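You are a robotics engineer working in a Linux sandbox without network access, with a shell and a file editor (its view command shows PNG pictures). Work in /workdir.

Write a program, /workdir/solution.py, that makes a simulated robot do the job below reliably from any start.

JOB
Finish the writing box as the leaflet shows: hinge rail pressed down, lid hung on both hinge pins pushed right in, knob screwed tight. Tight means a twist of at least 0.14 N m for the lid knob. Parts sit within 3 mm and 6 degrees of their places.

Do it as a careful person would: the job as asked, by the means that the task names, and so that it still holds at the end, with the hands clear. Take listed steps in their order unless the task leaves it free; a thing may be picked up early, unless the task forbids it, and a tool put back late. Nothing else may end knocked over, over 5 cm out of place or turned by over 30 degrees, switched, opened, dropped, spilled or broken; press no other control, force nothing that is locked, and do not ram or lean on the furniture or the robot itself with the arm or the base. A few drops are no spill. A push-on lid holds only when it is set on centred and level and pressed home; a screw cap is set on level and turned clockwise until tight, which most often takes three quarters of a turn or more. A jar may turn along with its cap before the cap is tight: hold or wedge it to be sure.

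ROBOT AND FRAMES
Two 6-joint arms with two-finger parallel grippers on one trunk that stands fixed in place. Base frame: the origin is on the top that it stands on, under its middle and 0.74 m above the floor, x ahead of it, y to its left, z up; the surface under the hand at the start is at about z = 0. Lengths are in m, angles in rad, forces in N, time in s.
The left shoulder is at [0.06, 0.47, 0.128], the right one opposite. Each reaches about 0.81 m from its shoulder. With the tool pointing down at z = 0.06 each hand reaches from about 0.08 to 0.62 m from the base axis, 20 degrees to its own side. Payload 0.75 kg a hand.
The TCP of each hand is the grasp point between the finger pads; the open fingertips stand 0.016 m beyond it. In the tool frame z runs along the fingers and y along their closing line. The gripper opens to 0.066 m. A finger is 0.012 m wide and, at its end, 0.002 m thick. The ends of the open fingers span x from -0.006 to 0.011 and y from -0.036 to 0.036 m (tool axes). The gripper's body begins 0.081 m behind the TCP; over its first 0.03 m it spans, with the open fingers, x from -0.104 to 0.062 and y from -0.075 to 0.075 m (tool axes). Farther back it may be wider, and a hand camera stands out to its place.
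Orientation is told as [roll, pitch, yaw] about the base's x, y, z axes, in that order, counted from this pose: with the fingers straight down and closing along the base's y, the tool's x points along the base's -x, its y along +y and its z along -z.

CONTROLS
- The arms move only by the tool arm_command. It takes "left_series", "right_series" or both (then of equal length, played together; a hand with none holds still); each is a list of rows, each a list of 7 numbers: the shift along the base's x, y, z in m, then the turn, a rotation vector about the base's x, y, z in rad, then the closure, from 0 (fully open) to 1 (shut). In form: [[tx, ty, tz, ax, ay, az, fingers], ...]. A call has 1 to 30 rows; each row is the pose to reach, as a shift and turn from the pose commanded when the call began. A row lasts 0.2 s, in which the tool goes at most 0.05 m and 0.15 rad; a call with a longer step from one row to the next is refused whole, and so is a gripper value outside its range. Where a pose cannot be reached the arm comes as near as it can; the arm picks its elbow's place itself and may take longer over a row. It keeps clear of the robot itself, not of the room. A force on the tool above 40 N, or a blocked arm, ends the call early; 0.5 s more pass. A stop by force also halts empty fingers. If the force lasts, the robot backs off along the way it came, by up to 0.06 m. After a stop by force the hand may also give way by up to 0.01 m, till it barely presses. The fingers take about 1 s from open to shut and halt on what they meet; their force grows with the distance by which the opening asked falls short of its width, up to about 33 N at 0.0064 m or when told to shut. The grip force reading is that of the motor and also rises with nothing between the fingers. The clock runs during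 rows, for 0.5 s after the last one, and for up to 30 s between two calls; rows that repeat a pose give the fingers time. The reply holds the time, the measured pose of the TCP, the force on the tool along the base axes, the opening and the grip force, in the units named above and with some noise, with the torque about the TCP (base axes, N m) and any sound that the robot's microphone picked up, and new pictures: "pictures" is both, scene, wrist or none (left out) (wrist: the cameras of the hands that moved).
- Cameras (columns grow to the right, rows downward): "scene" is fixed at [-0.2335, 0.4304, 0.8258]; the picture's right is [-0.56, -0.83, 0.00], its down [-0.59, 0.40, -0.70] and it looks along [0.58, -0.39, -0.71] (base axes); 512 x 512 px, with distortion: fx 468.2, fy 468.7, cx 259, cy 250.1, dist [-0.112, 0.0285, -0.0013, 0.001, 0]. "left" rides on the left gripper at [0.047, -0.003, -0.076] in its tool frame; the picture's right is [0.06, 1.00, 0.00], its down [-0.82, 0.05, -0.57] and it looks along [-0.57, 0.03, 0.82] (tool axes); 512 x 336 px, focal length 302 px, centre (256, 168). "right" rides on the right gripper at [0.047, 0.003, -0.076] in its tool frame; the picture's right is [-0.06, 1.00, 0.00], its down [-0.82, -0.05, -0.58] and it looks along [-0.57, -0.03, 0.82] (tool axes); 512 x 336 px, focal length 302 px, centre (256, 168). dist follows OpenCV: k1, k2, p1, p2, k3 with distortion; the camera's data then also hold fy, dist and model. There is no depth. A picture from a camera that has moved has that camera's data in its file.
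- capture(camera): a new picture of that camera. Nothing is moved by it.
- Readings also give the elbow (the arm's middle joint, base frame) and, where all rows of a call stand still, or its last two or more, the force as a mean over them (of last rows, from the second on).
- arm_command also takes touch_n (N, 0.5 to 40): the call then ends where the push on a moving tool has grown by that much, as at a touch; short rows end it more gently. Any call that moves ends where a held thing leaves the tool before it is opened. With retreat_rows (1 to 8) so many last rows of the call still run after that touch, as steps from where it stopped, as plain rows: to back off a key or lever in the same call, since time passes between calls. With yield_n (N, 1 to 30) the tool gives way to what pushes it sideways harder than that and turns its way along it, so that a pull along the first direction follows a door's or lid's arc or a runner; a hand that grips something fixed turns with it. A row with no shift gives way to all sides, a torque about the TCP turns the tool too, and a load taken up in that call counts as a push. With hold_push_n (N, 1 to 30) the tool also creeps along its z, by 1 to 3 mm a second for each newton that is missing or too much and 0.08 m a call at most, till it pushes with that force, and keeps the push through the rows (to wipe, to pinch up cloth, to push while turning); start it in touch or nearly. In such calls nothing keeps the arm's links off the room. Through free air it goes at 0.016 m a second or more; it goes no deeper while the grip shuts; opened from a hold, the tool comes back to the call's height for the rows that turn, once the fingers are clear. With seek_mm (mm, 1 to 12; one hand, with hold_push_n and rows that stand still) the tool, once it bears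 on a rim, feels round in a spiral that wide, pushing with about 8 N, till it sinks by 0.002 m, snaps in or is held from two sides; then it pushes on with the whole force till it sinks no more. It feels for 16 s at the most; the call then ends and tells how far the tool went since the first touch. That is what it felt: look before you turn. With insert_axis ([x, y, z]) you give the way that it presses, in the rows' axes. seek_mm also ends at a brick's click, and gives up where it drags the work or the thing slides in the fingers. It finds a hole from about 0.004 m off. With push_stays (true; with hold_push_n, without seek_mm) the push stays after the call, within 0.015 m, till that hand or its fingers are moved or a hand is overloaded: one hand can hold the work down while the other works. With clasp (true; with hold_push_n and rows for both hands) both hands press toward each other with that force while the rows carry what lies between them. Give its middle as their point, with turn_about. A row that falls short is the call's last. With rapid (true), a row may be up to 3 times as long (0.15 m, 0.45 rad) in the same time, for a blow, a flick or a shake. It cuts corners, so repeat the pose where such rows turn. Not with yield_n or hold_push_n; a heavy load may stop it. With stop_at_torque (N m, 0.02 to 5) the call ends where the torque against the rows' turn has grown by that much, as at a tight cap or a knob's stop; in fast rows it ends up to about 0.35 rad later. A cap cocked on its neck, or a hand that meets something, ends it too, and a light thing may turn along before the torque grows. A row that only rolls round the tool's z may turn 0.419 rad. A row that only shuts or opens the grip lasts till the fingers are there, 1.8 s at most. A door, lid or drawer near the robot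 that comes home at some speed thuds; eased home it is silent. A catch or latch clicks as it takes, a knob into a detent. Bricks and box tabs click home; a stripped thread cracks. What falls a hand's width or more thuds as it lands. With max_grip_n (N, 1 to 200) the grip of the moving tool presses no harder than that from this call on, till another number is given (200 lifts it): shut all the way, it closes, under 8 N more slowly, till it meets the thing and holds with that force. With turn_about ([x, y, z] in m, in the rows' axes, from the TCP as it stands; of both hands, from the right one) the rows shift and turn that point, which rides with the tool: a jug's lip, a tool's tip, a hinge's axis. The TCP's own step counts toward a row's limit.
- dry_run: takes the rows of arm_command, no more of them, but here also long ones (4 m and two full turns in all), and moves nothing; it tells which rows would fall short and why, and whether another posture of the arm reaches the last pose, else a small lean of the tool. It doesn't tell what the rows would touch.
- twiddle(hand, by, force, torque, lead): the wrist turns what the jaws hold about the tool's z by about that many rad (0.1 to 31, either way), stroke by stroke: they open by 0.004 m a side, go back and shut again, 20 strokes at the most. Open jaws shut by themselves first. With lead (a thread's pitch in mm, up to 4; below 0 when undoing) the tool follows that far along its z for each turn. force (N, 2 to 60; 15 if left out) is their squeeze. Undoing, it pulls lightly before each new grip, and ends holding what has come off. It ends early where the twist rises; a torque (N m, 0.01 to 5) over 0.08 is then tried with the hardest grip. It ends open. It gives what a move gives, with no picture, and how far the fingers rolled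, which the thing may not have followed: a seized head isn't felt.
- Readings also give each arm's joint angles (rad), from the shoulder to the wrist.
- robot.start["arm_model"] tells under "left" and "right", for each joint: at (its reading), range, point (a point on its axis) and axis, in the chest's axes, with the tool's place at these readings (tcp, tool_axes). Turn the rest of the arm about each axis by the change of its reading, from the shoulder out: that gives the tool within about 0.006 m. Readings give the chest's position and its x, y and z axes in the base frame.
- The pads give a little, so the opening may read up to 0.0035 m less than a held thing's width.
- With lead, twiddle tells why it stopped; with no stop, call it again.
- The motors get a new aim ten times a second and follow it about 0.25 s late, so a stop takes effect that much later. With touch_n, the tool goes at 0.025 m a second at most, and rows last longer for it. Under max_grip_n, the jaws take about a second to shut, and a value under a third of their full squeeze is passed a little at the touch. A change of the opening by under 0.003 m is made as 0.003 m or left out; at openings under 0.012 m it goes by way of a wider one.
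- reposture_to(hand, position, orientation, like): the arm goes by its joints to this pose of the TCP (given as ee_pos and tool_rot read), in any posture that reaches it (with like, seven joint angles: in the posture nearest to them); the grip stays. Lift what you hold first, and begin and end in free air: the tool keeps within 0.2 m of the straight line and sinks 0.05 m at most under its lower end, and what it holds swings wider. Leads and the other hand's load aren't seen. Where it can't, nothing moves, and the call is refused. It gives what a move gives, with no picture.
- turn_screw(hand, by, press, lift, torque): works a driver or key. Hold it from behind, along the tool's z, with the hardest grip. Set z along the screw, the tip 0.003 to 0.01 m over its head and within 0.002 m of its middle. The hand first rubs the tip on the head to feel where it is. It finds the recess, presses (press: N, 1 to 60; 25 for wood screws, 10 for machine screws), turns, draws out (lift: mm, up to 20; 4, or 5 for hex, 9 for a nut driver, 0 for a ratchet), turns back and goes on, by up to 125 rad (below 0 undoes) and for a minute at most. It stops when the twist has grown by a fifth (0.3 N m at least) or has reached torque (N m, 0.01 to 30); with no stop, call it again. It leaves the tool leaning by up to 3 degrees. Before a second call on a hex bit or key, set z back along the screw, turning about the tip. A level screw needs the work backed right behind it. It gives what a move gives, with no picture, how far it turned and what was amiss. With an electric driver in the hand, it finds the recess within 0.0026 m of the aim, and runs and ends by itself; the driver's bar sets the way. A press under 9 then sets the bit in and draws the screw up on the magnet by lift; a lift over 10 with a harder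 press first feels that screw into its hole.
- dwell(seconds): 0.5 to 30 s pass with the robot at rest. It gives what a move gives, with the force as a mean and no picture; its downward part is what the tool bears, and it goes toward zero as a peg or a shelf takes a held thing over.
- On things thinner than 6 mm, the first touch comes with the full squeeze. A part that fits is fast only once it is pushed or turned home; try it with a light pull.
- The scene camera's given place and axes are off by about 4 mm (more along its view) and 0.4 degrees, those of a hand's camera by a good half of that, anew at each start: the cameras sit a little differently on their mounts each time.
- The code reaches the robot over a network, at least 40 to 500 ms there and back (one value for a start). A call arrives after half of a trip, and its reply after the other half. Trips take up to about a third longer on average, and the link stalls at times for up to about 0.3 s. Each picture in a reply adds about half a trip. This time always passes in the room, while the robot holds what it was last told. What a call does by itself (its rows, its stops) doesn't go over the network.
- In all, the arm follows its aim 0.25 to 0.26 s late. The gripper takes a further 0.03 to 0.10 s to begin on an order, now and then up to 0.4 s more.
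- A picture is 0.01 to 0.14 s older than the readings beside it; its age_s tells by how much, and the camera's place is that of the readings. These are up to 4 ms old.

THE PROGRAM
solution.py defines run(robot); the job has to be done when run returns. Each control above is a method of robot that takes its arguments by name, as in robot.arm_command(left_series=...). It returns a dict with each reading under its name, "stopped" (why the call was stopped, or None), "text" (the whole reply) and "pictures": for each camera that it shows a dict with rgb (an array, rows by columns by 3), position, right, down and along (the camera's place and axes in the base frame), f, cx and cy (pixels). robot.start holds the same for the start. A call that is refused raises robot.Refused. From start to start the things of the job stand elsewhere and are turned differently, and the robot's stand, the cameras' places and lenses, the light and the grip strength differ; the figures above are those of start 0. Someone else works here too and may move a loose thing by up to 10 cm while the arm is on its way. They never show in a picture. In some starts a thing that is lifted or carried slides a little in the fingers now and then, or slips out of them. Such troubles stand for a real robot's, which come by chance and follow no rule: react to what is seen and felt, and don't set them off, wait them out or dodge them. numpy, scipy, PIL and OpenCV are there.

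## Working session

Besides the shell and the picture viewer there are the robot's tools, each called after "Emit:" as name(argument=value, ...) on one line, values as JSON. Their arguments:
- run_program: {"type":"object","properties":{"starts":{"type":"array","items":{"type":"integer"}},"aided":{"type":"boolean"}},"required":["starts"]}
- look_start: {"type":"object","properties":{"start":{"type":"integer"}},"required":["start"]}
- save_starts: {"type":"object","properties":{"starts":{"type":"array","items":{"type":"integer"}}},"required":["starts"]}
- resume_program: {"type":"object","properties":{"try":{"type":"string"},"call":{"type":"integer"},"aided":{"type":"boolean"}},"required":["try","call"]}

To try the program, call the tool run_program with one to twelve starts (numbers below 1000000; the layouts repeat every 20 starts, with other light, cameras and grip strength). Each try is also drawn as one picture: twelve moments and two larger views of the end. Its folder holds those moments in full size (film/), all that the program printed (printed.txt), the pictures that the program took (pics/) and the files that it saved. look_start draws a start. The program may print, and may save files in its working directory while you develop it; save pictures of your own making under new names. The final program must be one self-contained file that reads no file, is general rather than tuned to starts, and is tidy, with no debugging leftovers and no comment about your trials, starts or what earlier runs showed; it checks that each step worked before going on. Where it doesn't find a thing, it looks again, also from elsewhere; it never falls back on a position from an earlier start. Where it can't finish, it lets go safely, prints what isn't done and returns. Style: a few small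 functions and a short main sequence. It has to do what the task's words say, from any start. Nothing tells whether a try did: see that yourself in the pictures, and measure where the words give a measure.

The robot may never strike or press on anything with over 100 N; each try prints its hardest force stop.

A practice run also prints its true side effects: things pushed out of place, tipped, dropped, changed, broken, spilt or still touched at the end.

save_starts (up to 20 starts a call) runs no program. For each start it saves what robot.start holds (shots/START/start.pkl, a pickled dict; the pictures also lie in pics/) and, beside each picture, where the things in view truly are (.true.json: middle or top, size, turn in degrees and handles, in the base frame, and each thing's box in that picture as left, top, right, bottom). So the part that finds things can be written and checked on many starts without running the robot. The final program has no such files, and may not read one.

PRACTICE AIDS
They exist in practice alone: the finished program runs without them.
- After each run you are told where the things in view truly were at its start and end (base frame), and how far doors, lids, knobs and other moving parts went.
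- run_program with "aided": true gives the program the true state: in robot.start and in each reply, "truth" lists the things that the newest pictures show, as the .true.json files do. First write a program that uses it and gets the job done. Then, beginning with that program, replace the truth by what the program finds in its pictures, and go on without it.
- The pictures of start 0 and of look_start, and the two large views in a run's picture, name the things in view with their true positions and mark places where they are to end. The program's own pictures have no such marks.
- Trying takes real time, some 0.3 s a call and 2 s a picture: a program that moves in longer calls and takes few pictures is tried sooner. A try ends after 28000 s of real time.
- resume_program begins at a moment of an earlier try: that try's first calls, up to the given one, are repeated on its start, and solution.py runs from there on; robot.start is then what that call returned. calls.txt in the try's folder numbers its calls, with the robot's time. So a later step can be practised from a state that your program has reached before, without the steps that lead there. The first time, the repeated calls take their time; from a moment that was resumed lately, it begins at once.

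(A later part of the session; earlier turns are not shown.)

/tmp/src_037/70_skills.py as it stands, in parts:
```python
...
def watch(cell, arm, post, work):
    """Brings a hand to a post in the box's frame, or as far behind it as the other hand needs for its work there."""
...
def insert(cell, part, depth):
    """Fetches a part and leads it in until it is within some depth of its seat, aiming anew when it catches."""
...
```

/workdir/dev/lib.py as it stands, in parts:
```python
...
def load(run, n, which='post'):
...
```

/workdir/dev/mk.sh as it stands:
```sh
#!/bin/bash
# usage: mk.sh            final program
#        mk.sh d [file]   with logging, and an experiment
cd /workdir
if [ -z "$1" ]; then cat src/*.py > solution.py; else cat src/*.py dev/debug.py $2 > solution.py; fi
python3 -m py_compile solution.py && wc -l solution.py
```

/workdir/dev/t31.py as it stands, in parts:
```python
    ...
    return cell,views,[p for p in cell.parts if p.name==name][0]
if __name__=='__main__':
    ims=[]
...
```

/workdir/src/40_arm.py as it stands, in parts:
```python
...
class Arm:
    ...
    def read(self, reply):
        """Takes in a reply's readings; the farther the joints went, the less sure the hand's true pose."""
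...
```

```bash
cd /workdir && dev/mk.sh && cp solution.py /tmp/solution_041.py && grep -c "development only\|pickle\|truth" solution.py; for d in runs/040_*; do echo "$d $(grep 'partition moved' $d/log.txt | tail -1 | sed 's/.* at /at /')"; done
```

```text
1779 solution.py
0
runs/040_start51 at [-43.99  29.21  20.9   -0.55  -0.14   0.03] est-true [ 0.4 -0.2 -0.1] yaw -90.0 tilt 0
runs/040_start52 at [-46.    29.85  20.91   0.03  -0.05   0.03] est-true [-1.1 -0.2 -0.1] yaw -90.0 tilt 0
runs/040_start53 at [-43.87  29.5   20.87  -0.27  -0.5    0.01] est-true [ 0.3 -0.4 -0.1] yaw -90.0 tilt 0
runs/040_start56 at [-45.43  29.86  21.     0.19  -0.12   0.05] est-true [-0.2 -0.1  0.1] yaw -90.0 tilt 0
runs/040_start57 at [-44.22  29.99  20.9    0.02  -0.29  -0.05] est-true [-0.2 -0.1 -0.1] yaw -90.0 tilt 0
runs/040_start59 at [-44.8   30.    20.95   0.23   0.     0.12] est-true [ 0.4 -0.4 -0. ] yaw -90.0 tilt 0
```

Emit:
run_program(starts=[1010,1011,1012,1013,1014,1015,1016,1017,1018,1019])

```text
start 1010: the program ran to its end; ended at 1108 s after 497 calls; force stops 0; side effects: none; picture: runs/041_start1010/film.png
truly, at the start (base frame, m): box partition middle [0.305, 0.35, 0.039], turned -90.0 degrees; box lid middle [0.308, -0.199, 0.037], turned -71.0 degrees; pen rest middle [0.46, 0.362, 0.031], turned -90.0 degrees; hinge pin middle [0.4, 0.259, 0.033], turned 0.0 degrees; hinge pin middle [0.46, 0.249, 0.033], turned 180.0 degrees; hinge rail middle [0.452, -0.19, 0.037], turned -90.0 degrees; lid knob middle [0.354, 0.236, 0.027], turned -31.0 degrees; plywood writing box middle [0.325, 0.06, 0.044], turned -90.0 degrees; hinged box board middle [0.37, 0.06, 0.018], turned -90.0 degrees
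truly, at the end (base frame, m): box lid middle [0.303, 0.06, 0.067], turned -90.0 degrees; pen rest middle [0.372, 0.061, 0.082], turned -90.0 degrees; hinge pin middle [0.349, -0.016, 0.079], turned 0.0 degrees; hinge rail middle [0.364, 0.061, 0.075], turned -90.0 degrees; lid knob middle [0.299, 0.06, 0.086], turned -70.0 degrees; plywood writing box middle [0.325, 0.061, 0.044], turned -90.0 degrees; hinged box board middle [0.37, 0.06, 0.018], turned -90.0 degrees; writing box leaflet middle [0.665, 0.004, 0.133], turned -89.0 degrees

start 1011: the program ran to its end; ended at 1076 s after 514 calls; force stops 0; side effects: none; picture: runs/041_start1011/film.png
truly, at the start (base frame, m): box partition middle [0.305, 0.25, 0.039], turned -90.0 degrees; box lid middle [0.305, -0.356, 0.036], turned 18.0 degrees; pen rest middle [0.46, 0.262, 0.031], turned -90.0 degrees; hinge pin middle [0.4, 0.159, 0.033], turned 0.0 degrees; hinge pin middle [0.46, 0.149, 0.033], turned 180.0 degrees; hinge rail middle [0.452, -0.29, 0.037], turned -90.0 degrees; lid knob middle [0.321, 0.085, 0.027], turned 171.0 degrees; plywood writing box middle [0.325, -0.04, 0.044], turned -90.0 degrees
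truly, at the end (base frame, m): box lid middle [0.304, -0.04, 0.067], turned -90.0 degrees; pen rest middle [0.372, -0.041, 0.082], turned -90.0 degrees; hinge pin middle [0.348, -0.118, 0.079], turned 179.0 degrees; hinge rail middle [0.365, -0.041, 0.075], turned -90.0 degrees; lid knob middle [0.299, -0.04, 0.086], turned -176.0 degrees; plywood writing box middle [0.325, -0.041, 0.044], turned -90.0 degrees; hinged box board middle [0.37, -0.04, 0.018], turned -90.0 degrees; writing box leaflet middle [0.65, -0.13, 0.133], turned -90.0 degrees

start 1012: the program ran to its end; ended at 1197 s after 526 calls; force stops 0; side effects: none; picture: runs/041_start1012/film.png
truly, at the start (base frame, m): box partition middle [0.255, 0.25, 0.039], turned -90.0 degrees; box lid middle [0.269, -0.305, 0.037], turned 91.0 degrees; pen rest middle [0.41, 0.262, 0.031], turned -90.0 degrees; hinge pin middle [0.35, 0.159, 0.033], turned 0.0 degrees; hinge pin middle [0.41, 0.149, 0.033], turned 180.0 degrees; hinge rail middle [0.402, -0.29, 0.037], turned -90.0 degrees; lid knob middle [0.302, 0.095, 0.027], turned -108.0 degrees; plywood writing box middle [0.275, -0.04, 0.044], turned -90.0 degrees
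truly, at the end (base frame, m): box lid middle [0.254, -0.04, 0.067], turned -90.0 degrees; pen rest middle [0.323, -0.04, 0.082], turned -90.0 degrees; hinge pin middle [0.299, 0.038, 0.079], turned 0.0 degrees; hinge pin middle [0.299, -0.116, 0.079], turned 180.0 degrees; hinge rail middle [0.315, -0.039, 0.075], turned -90.0 degrees; lid knob middle [0.25, -0.04, 0.086], turned -107.0 degrees; plywood writing box middle [0.276, -0.039, 0.044], turned -90.0 degrees; hinged box board middle [0.32, -0.04, 0.018], turned -90.0 degrees; writing box leaflet middle [0.62, 0.032, 0.133], turned -88.0 degrees

start 1013: the program ran to its end; ended at 1939 s after 937 calls; force stops 0; side effects: none; picture: runs/041_start1013/film.png
truly, at the start (base frame, m): box partition middle [0.255, 0.25, 0.039], turned -90.0 degrees; box lid middle [0.274, -0.29, 0.037], turned -90.0 degrees; pen rest middle [0.41, 0.262, 0.031], turned -90.0 degrees; hinge pin middle [0.35, 0.159, 0.033], turned 0.0 degrees; hinge pin middle [0.41, 0.149, 0.033], turned 180.0 degrees; hinge rail middle [0.402, -0.29, 0.037], turned -90.0 degrees; lid knob middle [0.286, 0.192, 0.027], turned 155.0 degrees
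truly, at the end (base frame, m): box lid middle [0.254, -0.04, 0.067], turned -90.0 degrees; pen rest middle [0.322, -0.041, 0.082], turned -90.0 degrees; hinge pin middle [0.298, -0.118, 0.079], turned 0.0 degrees; hinge rail middle [0.314, -0.041, 0.075], turned -90.0 degrees; lid knob middle [0.249, -0.04, 0.086], turned 0.0 degrees; plywood writing box middle [0.275, -0.04, 0.044], turned -90.0 degrees; hinged box board middle [0.32, -0.04, 0.018], turned -90.0 degrees

start 1014: the program ran to its end; ended at 1328 s after 635 calls; force stops 0; side effects: none; picture: runs/041_start1014/film.png
truly, at the start (base frame, m): box partition middle [0.305, 0.25, 0.039], turned -90.0 degrees; box lid middle [0.324, -0.29, 0.037], turned -90.0 degrees; pen rest middle [0.46, 0.262, 0.031], turned -90.0 degrees; hinge pin middle [0.4, 0.159, 0.033], turned 0.0 degrees; hinge pin middle [0.46, 0.149, 0.033], turned 180.0 degrees; hinge rail middle [0.452, -0.29, 0.037], turned -90.0 degrees; lid knob middle [0.321, 0.108, 0.027], turned -44.0 degrees; plywood writing box middle [0.325, -0.04, 0.044], turned -90.0 degrees; hinged box board middle [0.37, -0.04, 0.018], turned -90.0 degrees; writing box leaflet middle [0.657, -0.021, 0.133], turned -86.0 degrees
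truly, at the end (base frame, m): box lid middle [0.304, -0.041, 0.067], turned -90.0 degrees; pen rest middle [0.373, -0.04, 0.082], turned -90.0 degrees; hinge pin middle [0.349, 0.037, 0.079], turned 1.0 degrees; hinge pin middle [0.349, -0.118, 0.079], turned 180.0 degrees; hinge rail middle [0.365, -0.04, 0.075], turned -90.0 degrees; lid knob middle [0.299, -0.041, 0.086], turned -44.0 degrees; plywood writing box middle [0.325, -0.04, 0.044], turned -90.0 degrees; hinged box board middle [0.37, -0.04, 0.018], turned -90.0 degrees

start 1015: the program ran to its end; ended at 1095 s after 478 calls; force stops 0; side effects: none; picture: runs/041_start1015/film.png
truly, at the start (base frame, m): box partition middle [0.305, 0.35, 0.039], turned -90.0 degrees; box lid middle [0.324, -0.19, 0.037], turned -90.0 degrees; pen rest middle [0.46, 0.362, 0.031], turned -90.0 degrees; hinge pin middle [0.4, 0.259, 0.033], turned 0.0 degrees; hinge pin middle [0.46, 0.249, 0.033], turned 180.0 degrees; hinge rail middle [0.452, -0.19, 0.037], turned -90.0 degrees; lid knob middle [0.354, 0.31, 0.027], turned 103.0 degrees; plywood writing box middle [0.325, 0.06, 0.044], turned -90.0 degrees; hinged box board middle [0.37, 0.06, 0.018], turned -90.0 degrees
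truly, at the end (base frame, m): box lid middle [0.304, 0.06, 0.067], turned -91.0 degrees; pen rest middle [0.372, 0.059, 0.082], turned -90.0 degrees; hinge pin middle [0.348, -0.018, 0.079], turned 0.0 degrees; hinge rail middle [0.365, 0.059, 0.075], turned -90.0 degrees; lid knob middle [0.299, 0.06, 0.086], turned 55.0 degrees; plywood writing box middle [0.325, 0.06, 0.044], turned -90.0 degrees; hinged box board middle [0.37, 0.06, 0.018], turned -90.0 degrees; writing box leaflet middle [0.647, 0.068, 0.133], turned -89.0 degrees

start 1016: the program ran to its end; ended at 1330 s after 660 calls; force stops 0; side effects: none; picture: runs/041_start1016/film.png
truly, at the start (base frame, m): box partition middle [0.305, 0.25, 0.039], turned -90.0 degrees; box lid middle [0.288, -0.371, 0.033], turned 19.0 degrees; pen rest middle [0.46, 0.262, 0.031], turned -90.0 degrees; hinge pin middle [0.4, 0.159, 0.033], turned 0.0 degrees; hinge pin middle [0.46, 0.149, 0.033], turned 180.0 degrees; hinge rail middle [0.452, -0.29, 0.037], turned -90.0 degrees; lid knob middle [0.333, 0.167, 0.027], turned -77.0 degrees; writing box leaflet middle [0.667, -0.125, 0.133], turned -93.0 degrees
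truly, at the end (base frame, m): box lid middle [0.304, -0.04, 0.067], turned -90.0 degrees; pen rest middle [0.372, -0.041, 0.082], turned -90.0 degrees; hinge pin middle [0.348, -0.118, 0.079], turned 180.0 degrees; hinge rail middle [0.364, -0.041, 0.075], turned -90.0 degrees; lid knob middle [0.299, -0.04, 0.086], turned -96.0 degrees; plywood writing box middle [0.325, -0.04, 0.044], turned -90.0 degrees; hinged box board middle [0.37, -0.04, 0.018], turned -90.0 degrees; writing box leaflet middle [0.667, -0.125, 0.133], turned -93.0 degrees

start 1017: the program ran to its end; ended at 1083 s after 505 calls; force stops 0; side effects: none; picture: runs/041_start1017/film.png
truly, at the start (base frame, m): box partition middle [0.205, 0.3, 0.039], turned -90.0 degrees; box lid middle [0.211, -0.322, 0.035], turned -71.0 degrees; pen rest middle [0.36, 0.312, 0.031], turned -90.0 degrees; hinge pin middle [0.3, 0.209, 0.033], turned 0.0 degrees; hinge pin middle [0.36, 0.199, 0.033], turned 180.0 degrees; hinge rail middle [0.352, -0.24, 0.037], turned -90.0 degrees; lid knob middle [0.221, 0.231, 0.027], turned 78.0 degrees; plywood writing box middle [0.225, 0.01, 0.044], turned -90.0 degrees; hinged box board middle [0.27, 0.01, 0.018], turned -90.0 degrees
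truly, at the end (base frame, m): box lid middle [0.204, 0.01, 0.067], turned -90.0 degrees; pen rest middle [0.272, 0.009, 0.082], turned -90.0 degrees; hinge pin middle [0.249, -0.068, 0.079], turned 180.0 degrees; hinge rail middle [0.265, 0.009, 0.075], turned -90.0 degrees; lid knob middle [0.199, 0.01, 0.086], turned 71.0 degrees; plywood writing box middle [0.225, 0.009, 0.044], turned -90.0 degrees; hinged box board middle [0.27, 0.01, 0.018], turned -90.0 degrees

start 1018: the program ran to its end; ended at 1559 s after 613 calls; force stops 0; side effects: none; picture: runs/041_start1018/film.png
truly, at the start (base frame, m): box partition middle [0.305, 0.3, 0.039], turned -90.0 degrees; box lid middle [0.312, -0.226, 0.03], turned -174.0 degrees; pen rest middle [0.46, 0.312, 0.031], turned -90.0 degrees; hinge pin middle [0.4, 0.209, 0.033], turned 0.0 degrees; hinge pin middle [0.46, 0.199, 0.033], turned 180.0 degrees; hinge rail middle [0.452, -0.24, 0.037], turned -90.0 degrees; lid knob middle [0.359, 0.223, 0.027], turned -11.0 degrees
truly, at the end (base frame, m): box lid middle [0.304, 0.009, 0.067], turned -90.0 degrees; pen rest middle [0.373, 0.009, 0.082], turned -90.0 degrees; hinge pin middle [0.349, -0.069, 0.079], turned 179.0 degrees; hinge rail middle [0.365, 0.009, 0.075], turned -90.0 degrees; lid knob middle [0.3, 0.009, 0.086], turned -35.0 degrees; plywood writing box middle [0.326, 0.009, 0.044], turned -90.0 degrees; hinged box board middle [0.37, 0.01, 0.018], turned -90.0 degrees

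start 1019: the program ran to its end; ended at 1018 s after 482 calls; force stops 0; side effects: none; picture: runs/041_start1019/film.png
truly, at the start (base frame, m): box partition middle [0.305, 0.3, 0.039], turned -90.0 degrees; box lid middle [0.351, -0.281, 0.037], turned 93.0 degrees; pen rest middle [0.46, 0.312, 0.031], turned -90.0 degrees; hinge pin middle [0.4, 0.209, 0.033], turned 0.0 degrees; hinge pin middle [0.46, 0.199, 0.033], turned 180.0 degrees; hinge rail middle [0.452, -0.24, 0.037], turned -90.0 degrees; lid knob middle [0.331, 0.255, 0.027], turned 174.0 degrees
truly, at the end (base frame, m): box lid middle [0.304, 0.011, 0.067], turned -90.0 degrees; pen rest middle [0.372, 0.01, 0.082], turned -90.0 degrees; hinge pin middle [0.348, -0.067, 0.079], turned 179.0 degrees; hinge rail middle [0.364, 0.01, 0.075], turned -90.0 degrees; lid knob middle [0.299, 0.011, 0.086], turned 162.0 degrees; plywood writing box middle [0.325, 0.01, 0.044], turned -90.0 degrees; hinged box board middle [0.37, 0.01, 0.018], turned -90.0 degrees; writing box leaflet middle [0.648, 0.083, 0.133], turned -89.0 degrees
```

```bash
cd /workdir; cmp solution.py runs/041_start1010/solution.py && echo same; for d in runs/041_*; do echo "== $d printed: [$(cat $d/printed.txt)] twiddles: $(grep twiddle $d/calls.txt | awk '{printf "%s@%s ",$1,$2}')"; done; ls runs/041_start1013/pics/*.png | xargs -n1 basename | tr '\n' ' '; cat runs/041_start1013/pics/$(ls runs/041_start1013/pics | grep json | tail -1)
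```

```text
same
== runs/041_start1010 printed: [] twiddles: 388@793.9 398@903.9 410@936.8 
== runs/041_start1011 printed: [] twiddles: 356@688.9 370@778.8 380@841.6 390@872.3 
== runs/041_start1012 printed: [] twiddles: 392@797.8 403@889.1 416@985.4 426@1015.6 
== runs/041_start1013 printed: [] twiddles: 821@1664.6 831@1722.9 843@1758.6 
== runs/041_start1014 printed: [] twiddles: 437@868.6 450@968.5 460@1011.0 468@1036.2 
== runs/041_start1015 printed: [] twiddles: 379@791.7 387@873.3 395@922.3 407@958.1 
== runs/041_start1016 printed: [] twiddles: 557@1070.0 570@1145.2 579@1174.9 
== runs/041_start1017 printed: [] twiddles: 398@821.4 408@890.1 416@915.5 
== runs/041_start1018 printed: [] twiddles: 464@1069.4 475@1173.6 494@1267.6 507@1315.1 525@1365.5 
== runs/041_start1019 printed: [] twiddles: 382@731.6 394@816.6 402@865.4 412@892.6 
000_left.png 000_right.png 000_scene.png 001_scene.png 008_left.png 010_left.png 012_left.png 015_left.png 016_right.png 018_right.png 021_right.png 023_right.png 024_right.png 028_right.png 031_right.png 035_left.png 039_left.png 042_left.png 049_left.png 053_left.png 063_left.png 064_right.png 075_left.png 076_right.png 085_left.png 086_right.png 102_left.png 103_right.png 120_left.png 121_right.png 131_left.png 132_right.png 134_left.png 135_right.png 141_left.png 142_right.png 148_right.png 151_right.png 162_left.png 163_right.png 178_left.png 179_right.png 183_left.png 184_right.png 190_left.png 191_right.png 199_left.png 200_right.png 206_right.png 209_right.png 217_left.png 218_right.png 223_left.png 224_right.png 231_left.png 232_right.png 238_left.png 239_right.png 245_left.png 246_right.png 250_left.png 254_left.png 263_left.png 264_right.png 274_left.png 275_right.png 288_left.png 289_right.png 294_left.png 295_right.png 301_left.png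 304_left.png 316_left.png 317_right.png 319_left.png 320_right.png 326_left.png 327_right.png 334_right.png 337_right.png 347_left.png 348_right.png 353_left.png 354_right.png 357_left.png 358_right.png 366_left.png 367_right.png 372_left.png 373_right.png 375_right.png 389_left.png 390_right.png 393_right.png 409_left.png 410_right.png 415_left.png 418_left.png 429_left.png 430_right.png 436_left.png 437_right.png 444_left.png 445_right.png 452_left.png 453_right.png 461_left.png 462_right.png 473_left.png 474_right.png 488_left.png 489_right.png 496_left.png 497_right.png 504_left.png 505_right.png 507_left.png 508_right.png 517_left.png 518_right.png 526_left.png 527_right.png 535_left.png 536_right.png 551_left.png 552_right.png 555_left.png 556_right.png 562_left.png 563_right.png 569_left.png 570_right.png 583_left.png 584_right.png 593_left.png 594_right.png 600_left.png 601_right.png 615_left.png 616_right.png 622_left.png 623_right.png 636_left.png 637_right.png 644_left.png 645_right.png 651_left.png 652_right.png 660_left.png 661_right.png 672_left.png 673_right.png 678_left.png 679_right.png 685_left.png 686_right.png 700_left.png 701_right.png 710_left.png 711_right.png 718_left.png 719_right.png 733_left.png 734_right.png 743_left.png 744_right.png 751_left.png 752_right.png 758_left.png 759_right.png 763_left.png 764_right.png 770_left.png 771_right.png 777_left.png 778_right.png 785_left.png 786_right.png 798_left.png 799_right.png 805_left.png 806_right.png 829_left.png 831_left.png 834_left.png 836_left.png 841_left.png 844_left.png 852_left.png 853_right.png 858_left.png 859_right.png 861_left.png 862_right.png 868_left.png 869_right.png 879_right.png 887_right.png 897_right.png 912_left.png 913_right.png 918_left.png 921_left.png 930_left.png 931_right.png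 937_left.png 938_right.png 949_left.png 950_right.png 955_left.png 956_right.png 959_left.png 960_right.png 965_left.png 966_right.png 972_left.png 973_right.png 975_left.png 985_left.png 986_right.png 994_left.png 995_right.png {"position": [0.2942, -0.2445, 0.1695], "right": [-0.9948, 0.0939, 0.0401], "down": [0.0822, 0.5015, 0.8613], "along": [0.0608, 0.86, -0.5066], "f": 302.2, "cx": 256.0, "cy": 168.0, "age_s": 0.075}
```

View /workdir/runs/041_start1013/film.png

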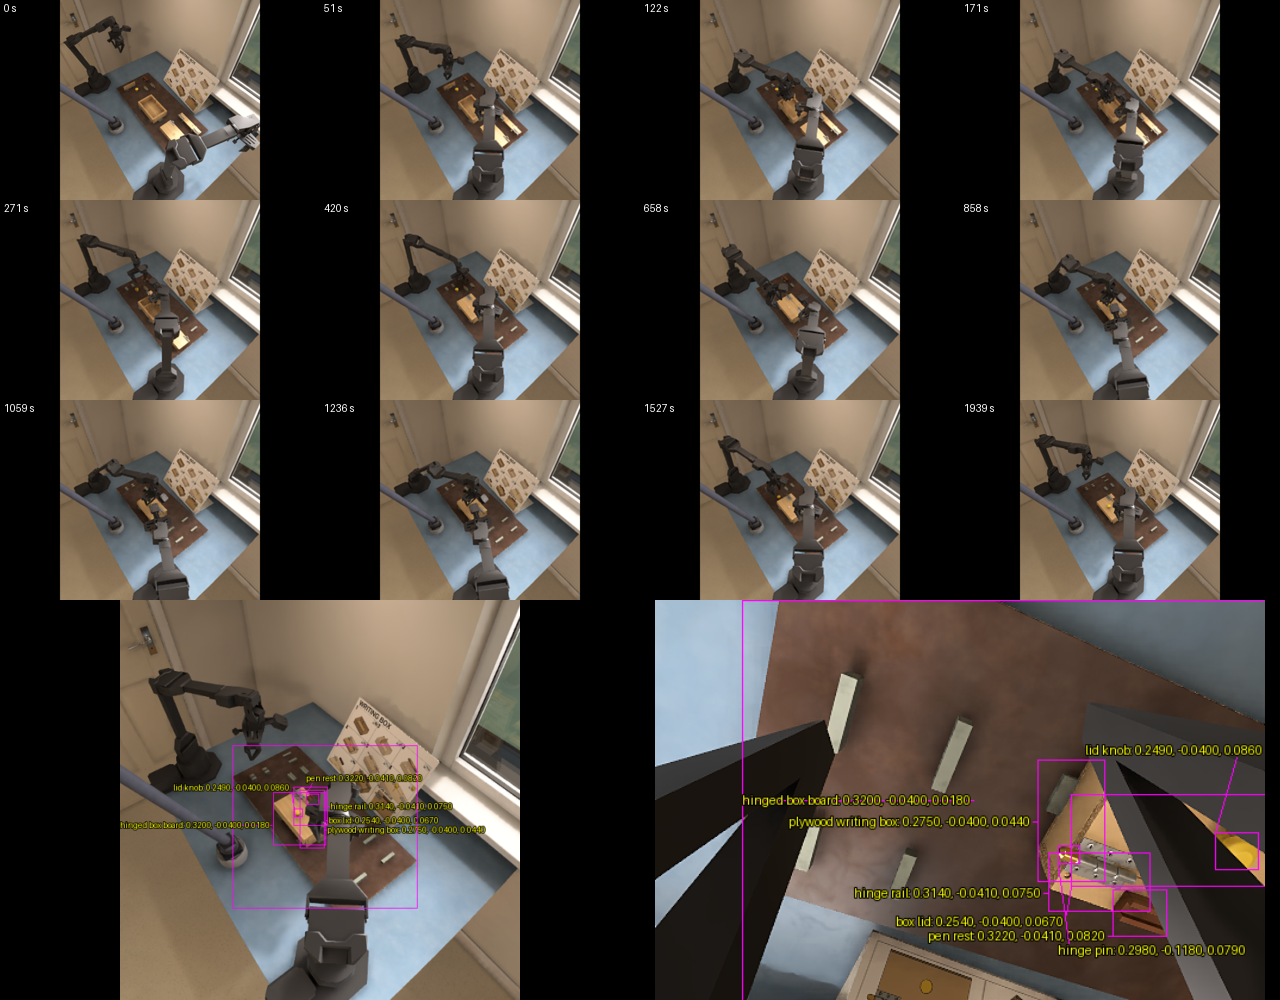

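```bash
cd /workdir && cat > dev/t46.py <<'E'
import cv2,glob,sys,json,os,numpy as np
def sheet(ims, cols, out, labels):
    w = max(i.shape[1] for i in ims); h = max(i.shape[0] for i in ims)
    W = np.zeros((h * ((len(ims) + cols - 1) // cols), w * cols, 3), np.uint8)
    for k, i in enumerate(ims):
        W[k // cols * h:k // cols * h + i.shape[0], k % cols * w:k % cols * w + i.shape[1]] = i
        cv2.putText(W, str(labels[k]), (k % cols * w + 4, k // cols * h + 16), 0, .55, (0, 255, 255), 1, cv2.LINE_AA)
    cv2.imwrite(out, W)
if __name__=='__main__':
    run,out,cols,sc=sys.argv[1:5]; names=sys.argv[5:]
    ims=[cv2.resize(cv2.imread(f'/workdir/runs/{run}/pics/{n}.png'),None,fx=float(sc),fy=float(sc),interpolation=cv2.INTER_AREA) for n in names]
    sheet(ims,int(cols),out,names)
E
python3 dev/t46.py 041_start1013 /tmp/a.png 4 0.75 429_left 444_left 452_left 461_left 473_left 488_left 496_left 504_left 507_left 517_left 526_left 535_left 551_left 562_left 583_left 600_left 636_left 672_left 710_left 751_left 763_left 777_left 785_left 805_left
python3 dev/t46.py 041_start1013 /tmp/b.png 4 0.75 430_right 445_right 453_right 462_right 474_right 489_right 497_right 505_right 508_right 518_right 527_right 536_right 552_right 563_right 584_right 601_right 637_right 673_right 711_right 752_right 764_right 778_right 786_right 806_right
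```

```text
(no output)
```

View /tmp/a.png

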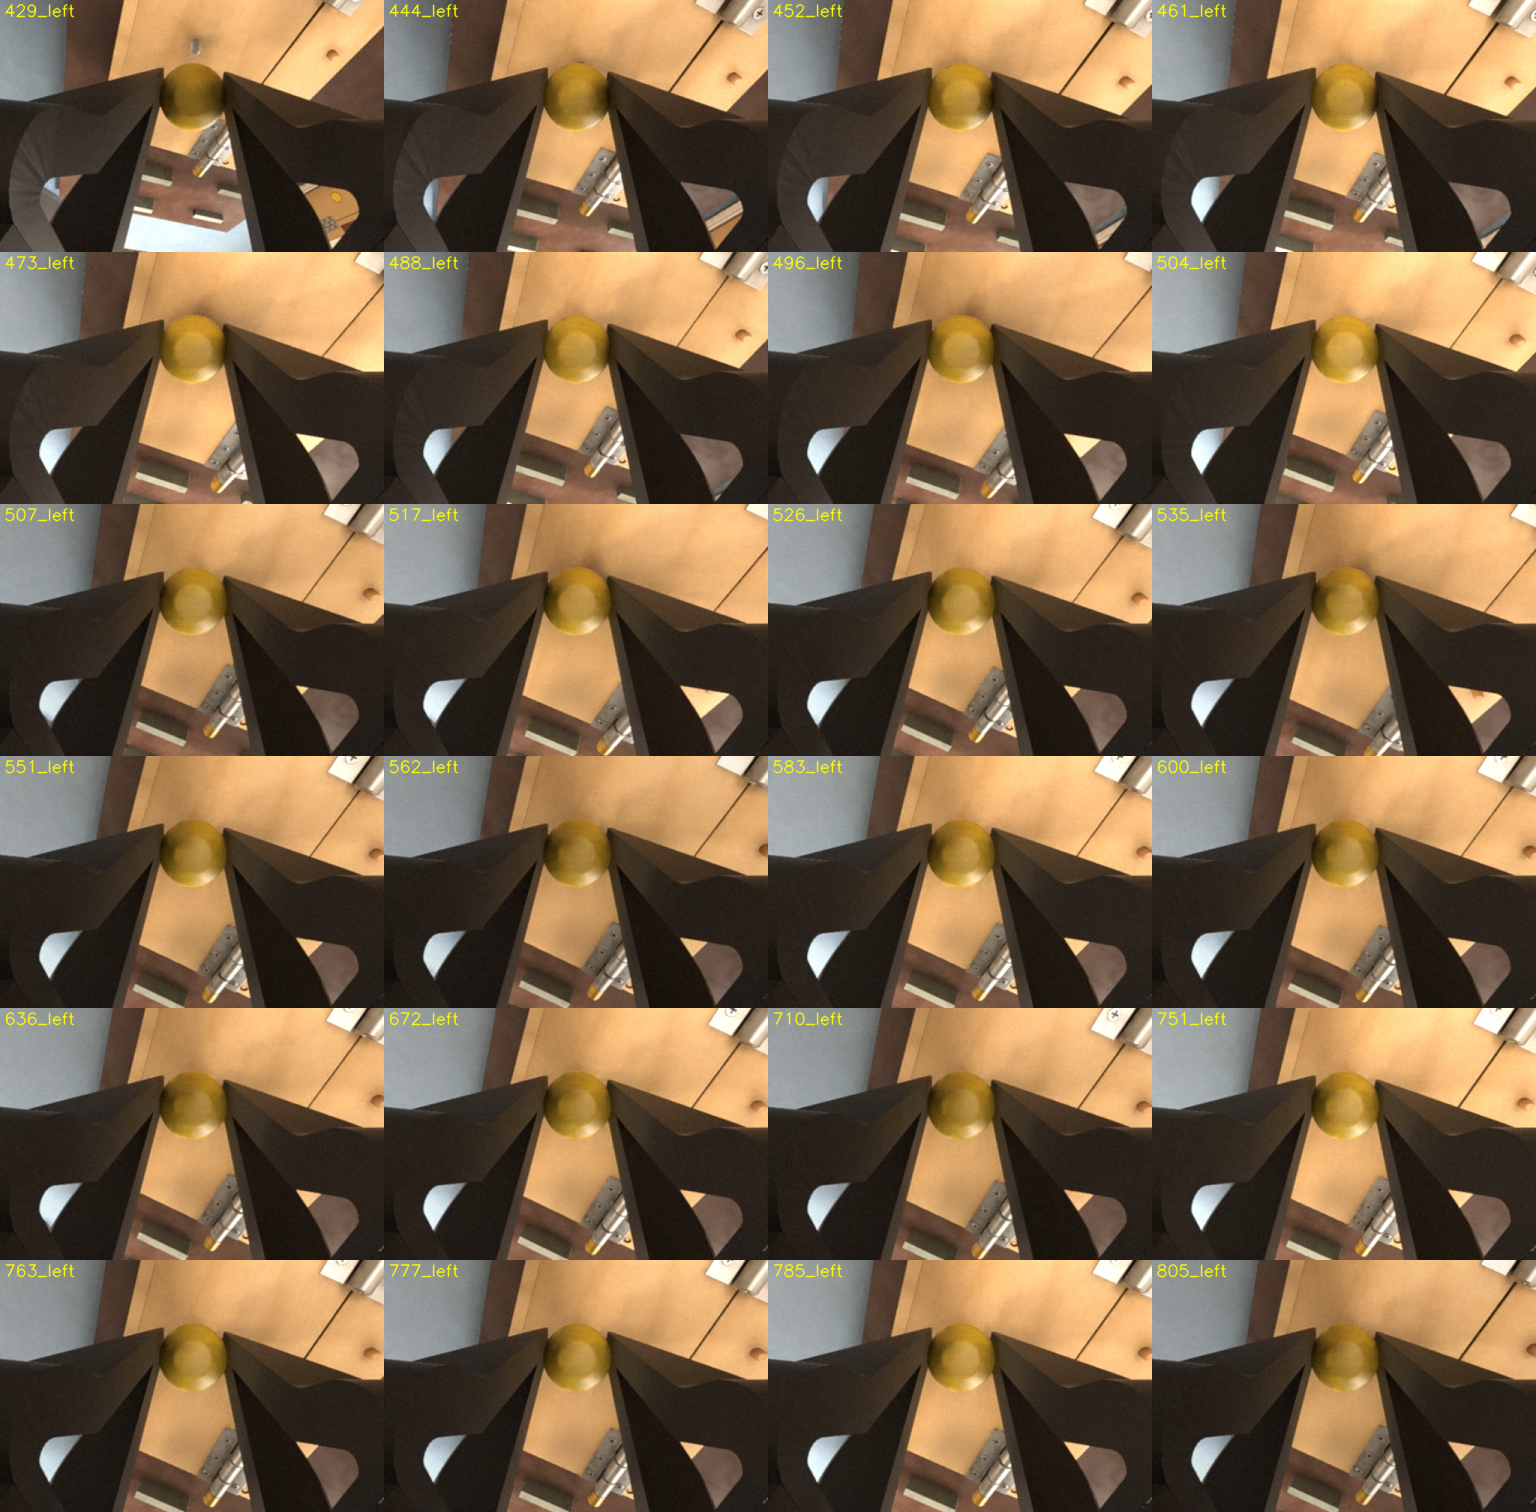

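View /tmp/b.png

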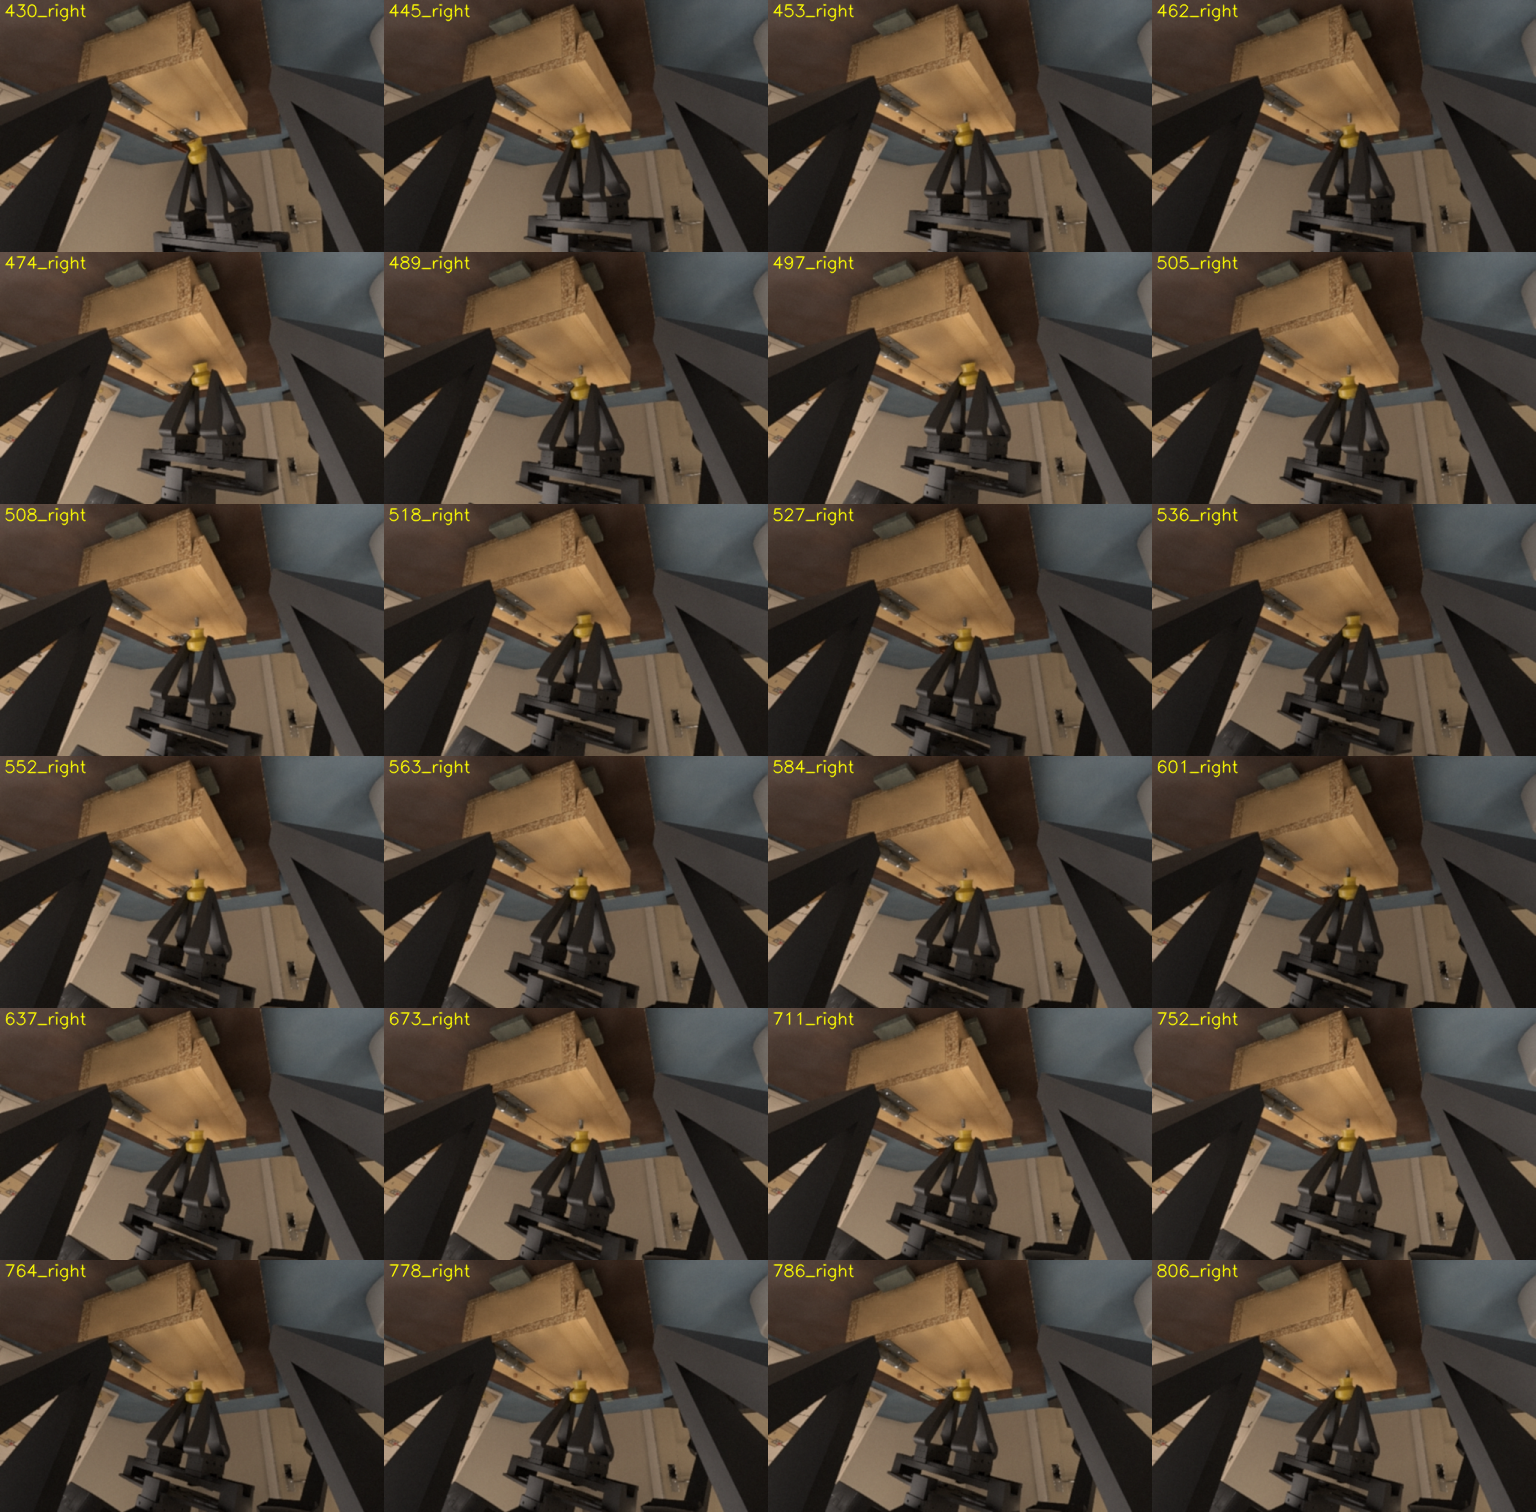

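```bash
cd /workdir && python3 - <<'E'
import sys; sys.path.insert(0,'dev')
from t46 import *
names="430_right 445_right 462_right 474_right 497_right 505_right 518_right 536_right 552_right 570_right 594_right 623_right 661_right 719_right 799_right 806_right 853_right 859_right 862_right 869_right".split()
ims=[cv2.resize(cv2.imread(f'runs/041_start1013/pics/{n}.png')[130:230,215:315],None,fx=3,fy=3,interpolation=cv2.INTER_CUBIC)[::-1,::-1].copy() for n in names]
sheet(ims,5,'/tmp/a.png',names)
E
python3 dev/t46.py 041_start1013 /tmp/b.png 4 0.7 415_left 418_left 429_left 805_left 829_left 831_left 834_left 836_left 841_left 844_left 852_left 868_left
```

```text
(no output)
```

View /tmp/a.png

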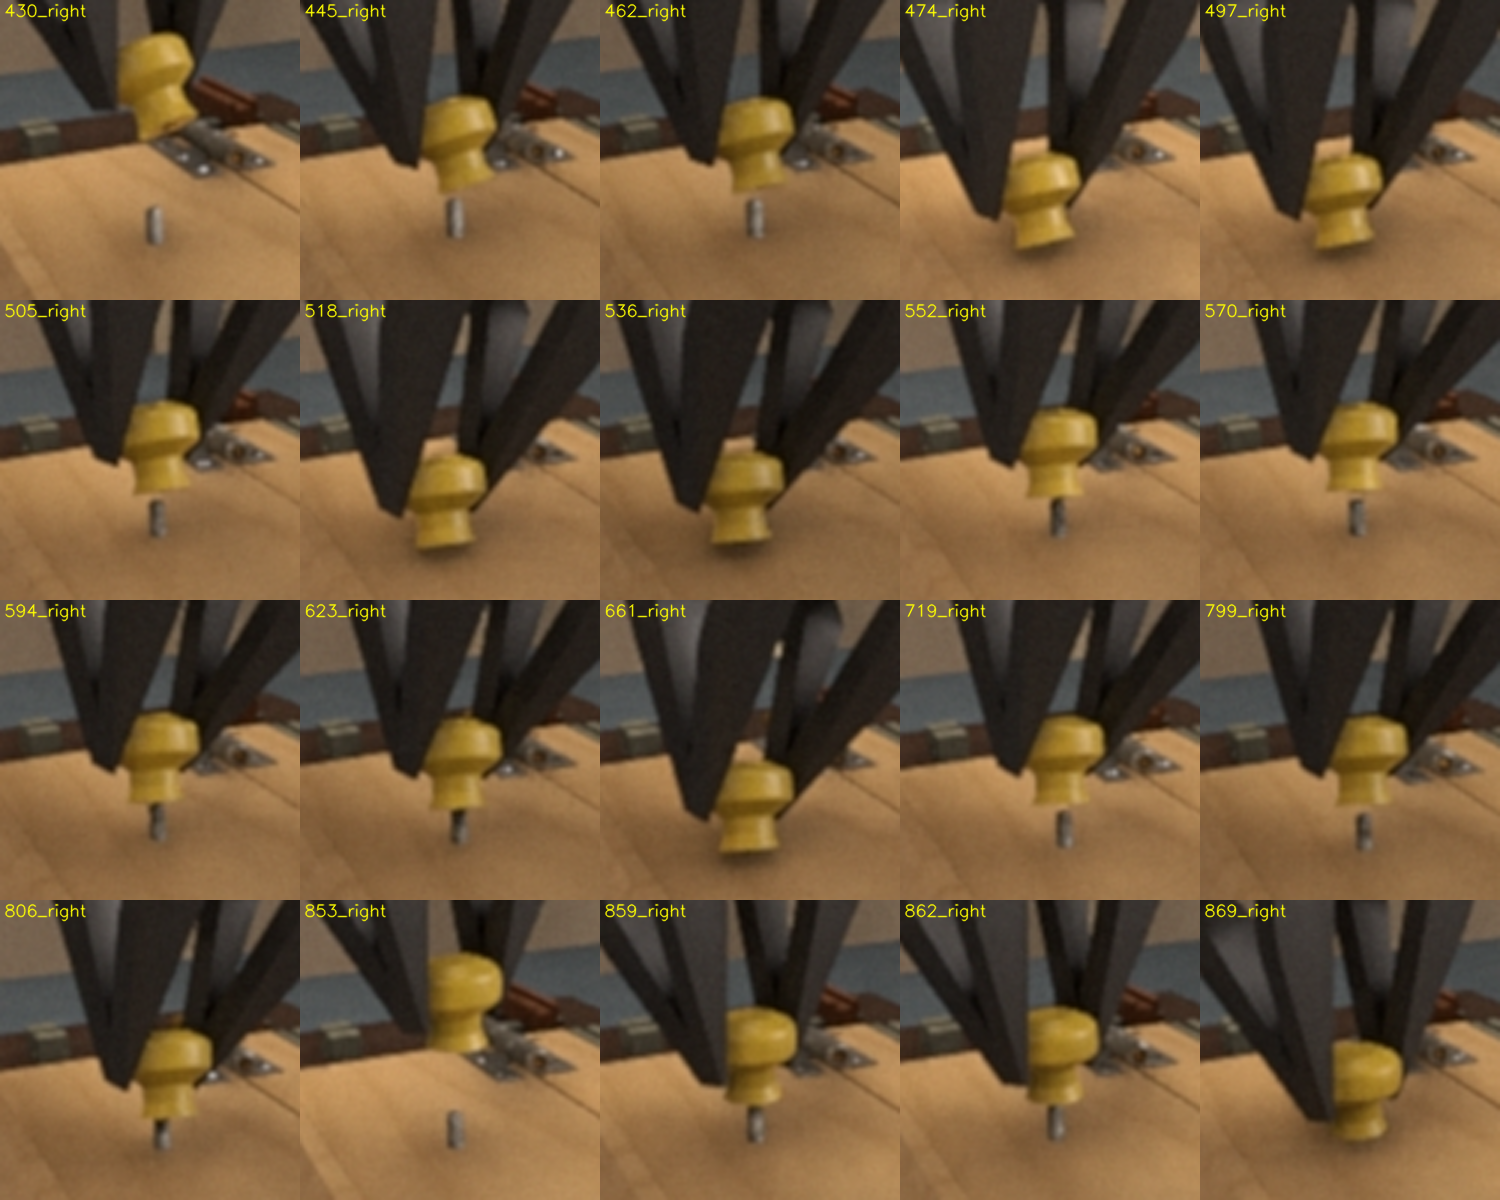

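View /tmp/b.png

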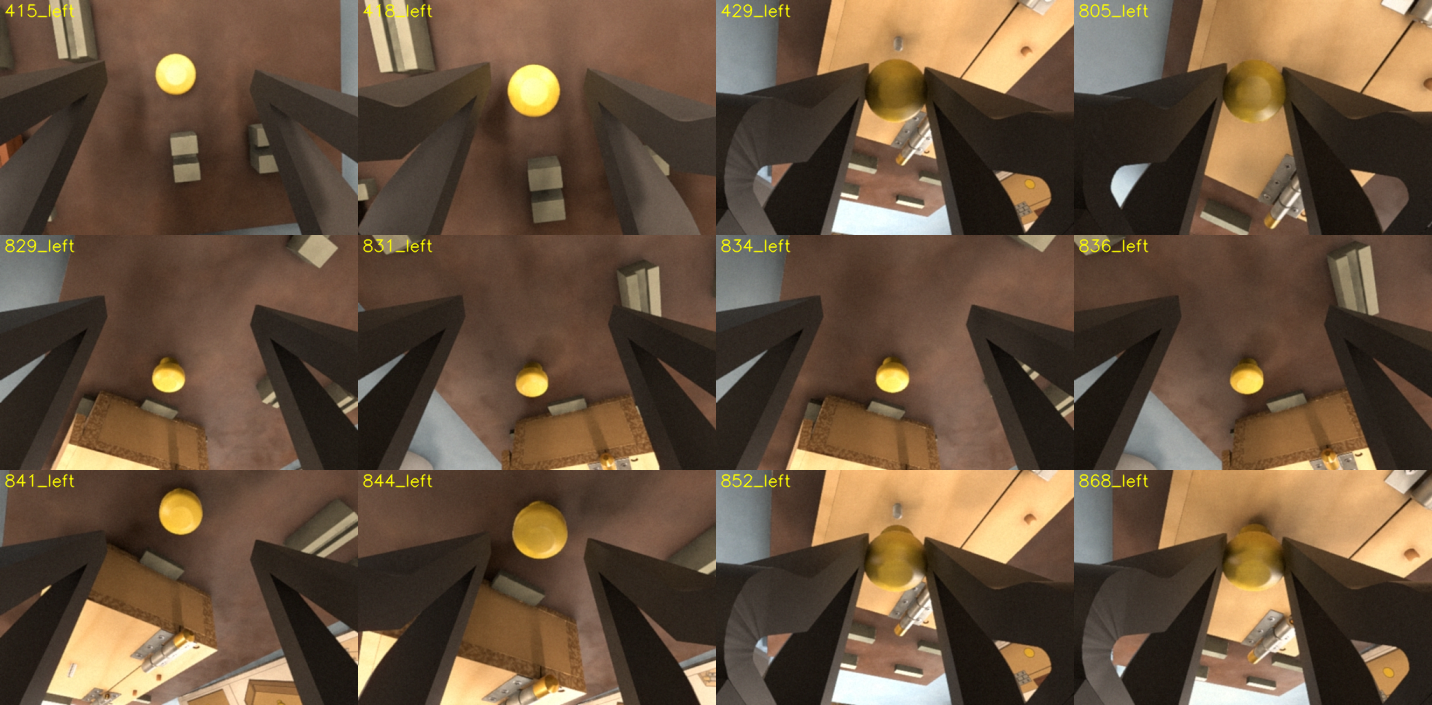

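```bash
cd /workdir && cat > dev/t47.py <<'E'
import sys; sys.path.insert(0,'/workdir/dev')
from t46 import *
C={0:(320,-40),2:(320,-40),3:(320,-40),4:(320,-40),8:(320,-40),12:(320,-40),13:(320,-40),1:(320,10),5:(270,10),17:(270,10),6:(370,-40),11:(370,-40),14:(370,-40),16:(370,-40),7:(370,10),18:(370,10),19:(370,10),9:(370,60),10:(370,60),15:(370,60)}
pins,parts,lp,lq=[],[],[],[]
for d in sorted(glob.glob(f'/workdir/runs/{sys.argv[1]}_*')):
    n=int(d.split('start')[1]); o=np.r_[C[n%20],0]
    P=[(os.path.basename(f)[:-5],json.load(open(f))) for f in sorted(glob.glob(d+'/pics/*.json'),key=lambda f:int(os.path.basename(f).split('_')[0])) if 'scene' not in f and 'true' not in f]
    def proj(c,p):
        v=p/1000-np.array(c['position']); z=v@c['along']; return np.array([v@c['right'],v@c['down']])/z*c['f']+(c['cx'],c['cy']),z
    def crop(name,px,h,sc):
        im=cv2.imread(f'{d}/pics/{name}.png'); return cv2.resize(cv2.getRectSubPix(im,(2*h,2*h),tuple(map(float,px))),None,fx=sc,fy=sc,interpolation=cv2.INTER_CUBIC)[::-1,::-1].copy()
    p=o+(-22,92,80)
    name,c=[(k,c) for k,c in P if 'left' in k and 0<proj(c,p)[1]<0.16][-1]
    pins.append(crop(name,proj(c,p)[0],75,2)); lp.append(f'{n} {name}')
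    # partition: the last left picture before the right hand first stands over the rail's holder
    first=next(i for i,(k,c) in enumerate(P) if 'right' in k and 0<proj(c,o+(85,-250,35))[1]<0.13 and i>16)
    name,c=[(k,c) for k,c in P[:first] if 'right' in k and 0<proj(c,o+(-45,30,60))[1]<0.33 and c['along'][1]>0.5][-1]
    parts.append(crop(name,proj(c,o+(-45,15,55))[0],110,1.36)); lq.append(f'{n} {name}')
sheet(pins,5,'/tmp/a.png',lp); sheet(parts,5,'/tmp/b.png',lq)
E
python3 dev/t47.py 041
```

```text
Traceback (most recent call last):
  File "/workdir/dev/t47.py", line 17, in <module>
    name,c=[(k,c) for k,c in P[:first] if 'right' in k and 0<proj(c,o+(-45,30,60))[1]<0.33 and c['along'][1]>0.5][-1]
           ~~~~~~~~~~~~~~~~~~~~~~~~~~~~~~~~~~~~~~~~~~~~~~~~~~~~~~~~~~~~~~~~~~~~~~~~~~~~~~~~~~~~~~~~~~~~~~~~~~~~~~^^^^
IndexError: list index out of range
```

View /tmp/a.png

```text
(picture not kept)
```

View /tmp/b.png

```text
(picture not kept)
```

```bash
cd /workdir && rm /tmp/a.png /tmp/b.png && python3 - <<'E'
s=open('dev/t47.py').read()
a=s.index("    first=next("); b=s.index("    parts.append")
s=s[:a]+"""    watch=lambda k,c:'right' in k and 0.2<proj(c,o+(-45,30,60))[1]<0.36 and c['along'][1]>0.75
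    first=next(i for i,(k,c) in enumerate(P) if watch(k,c) and 'left' in P[i-1][0] and i>16)
    while P[first+1][0].endswith('left') and watch(*P[first+2]) or P[first+1][0].endswith('left') and P[first+2][0].endswith('left'): first+=2 if watch(*P[first+2]) else 1
    name,c=P[first]
"""+s[b:]
open('dev/t47.py','w').write(s)
E
python3 dev/t47.py 041 && ls -la /tmp/a.png /tmp/b.png
```

```text
-rw-r--r-- 1 agent agent  748765 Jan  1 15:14 /tmp/a.png
-rw-r--r-- 1 agent agent 1305832 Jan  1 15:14 /tmp/b.png
```

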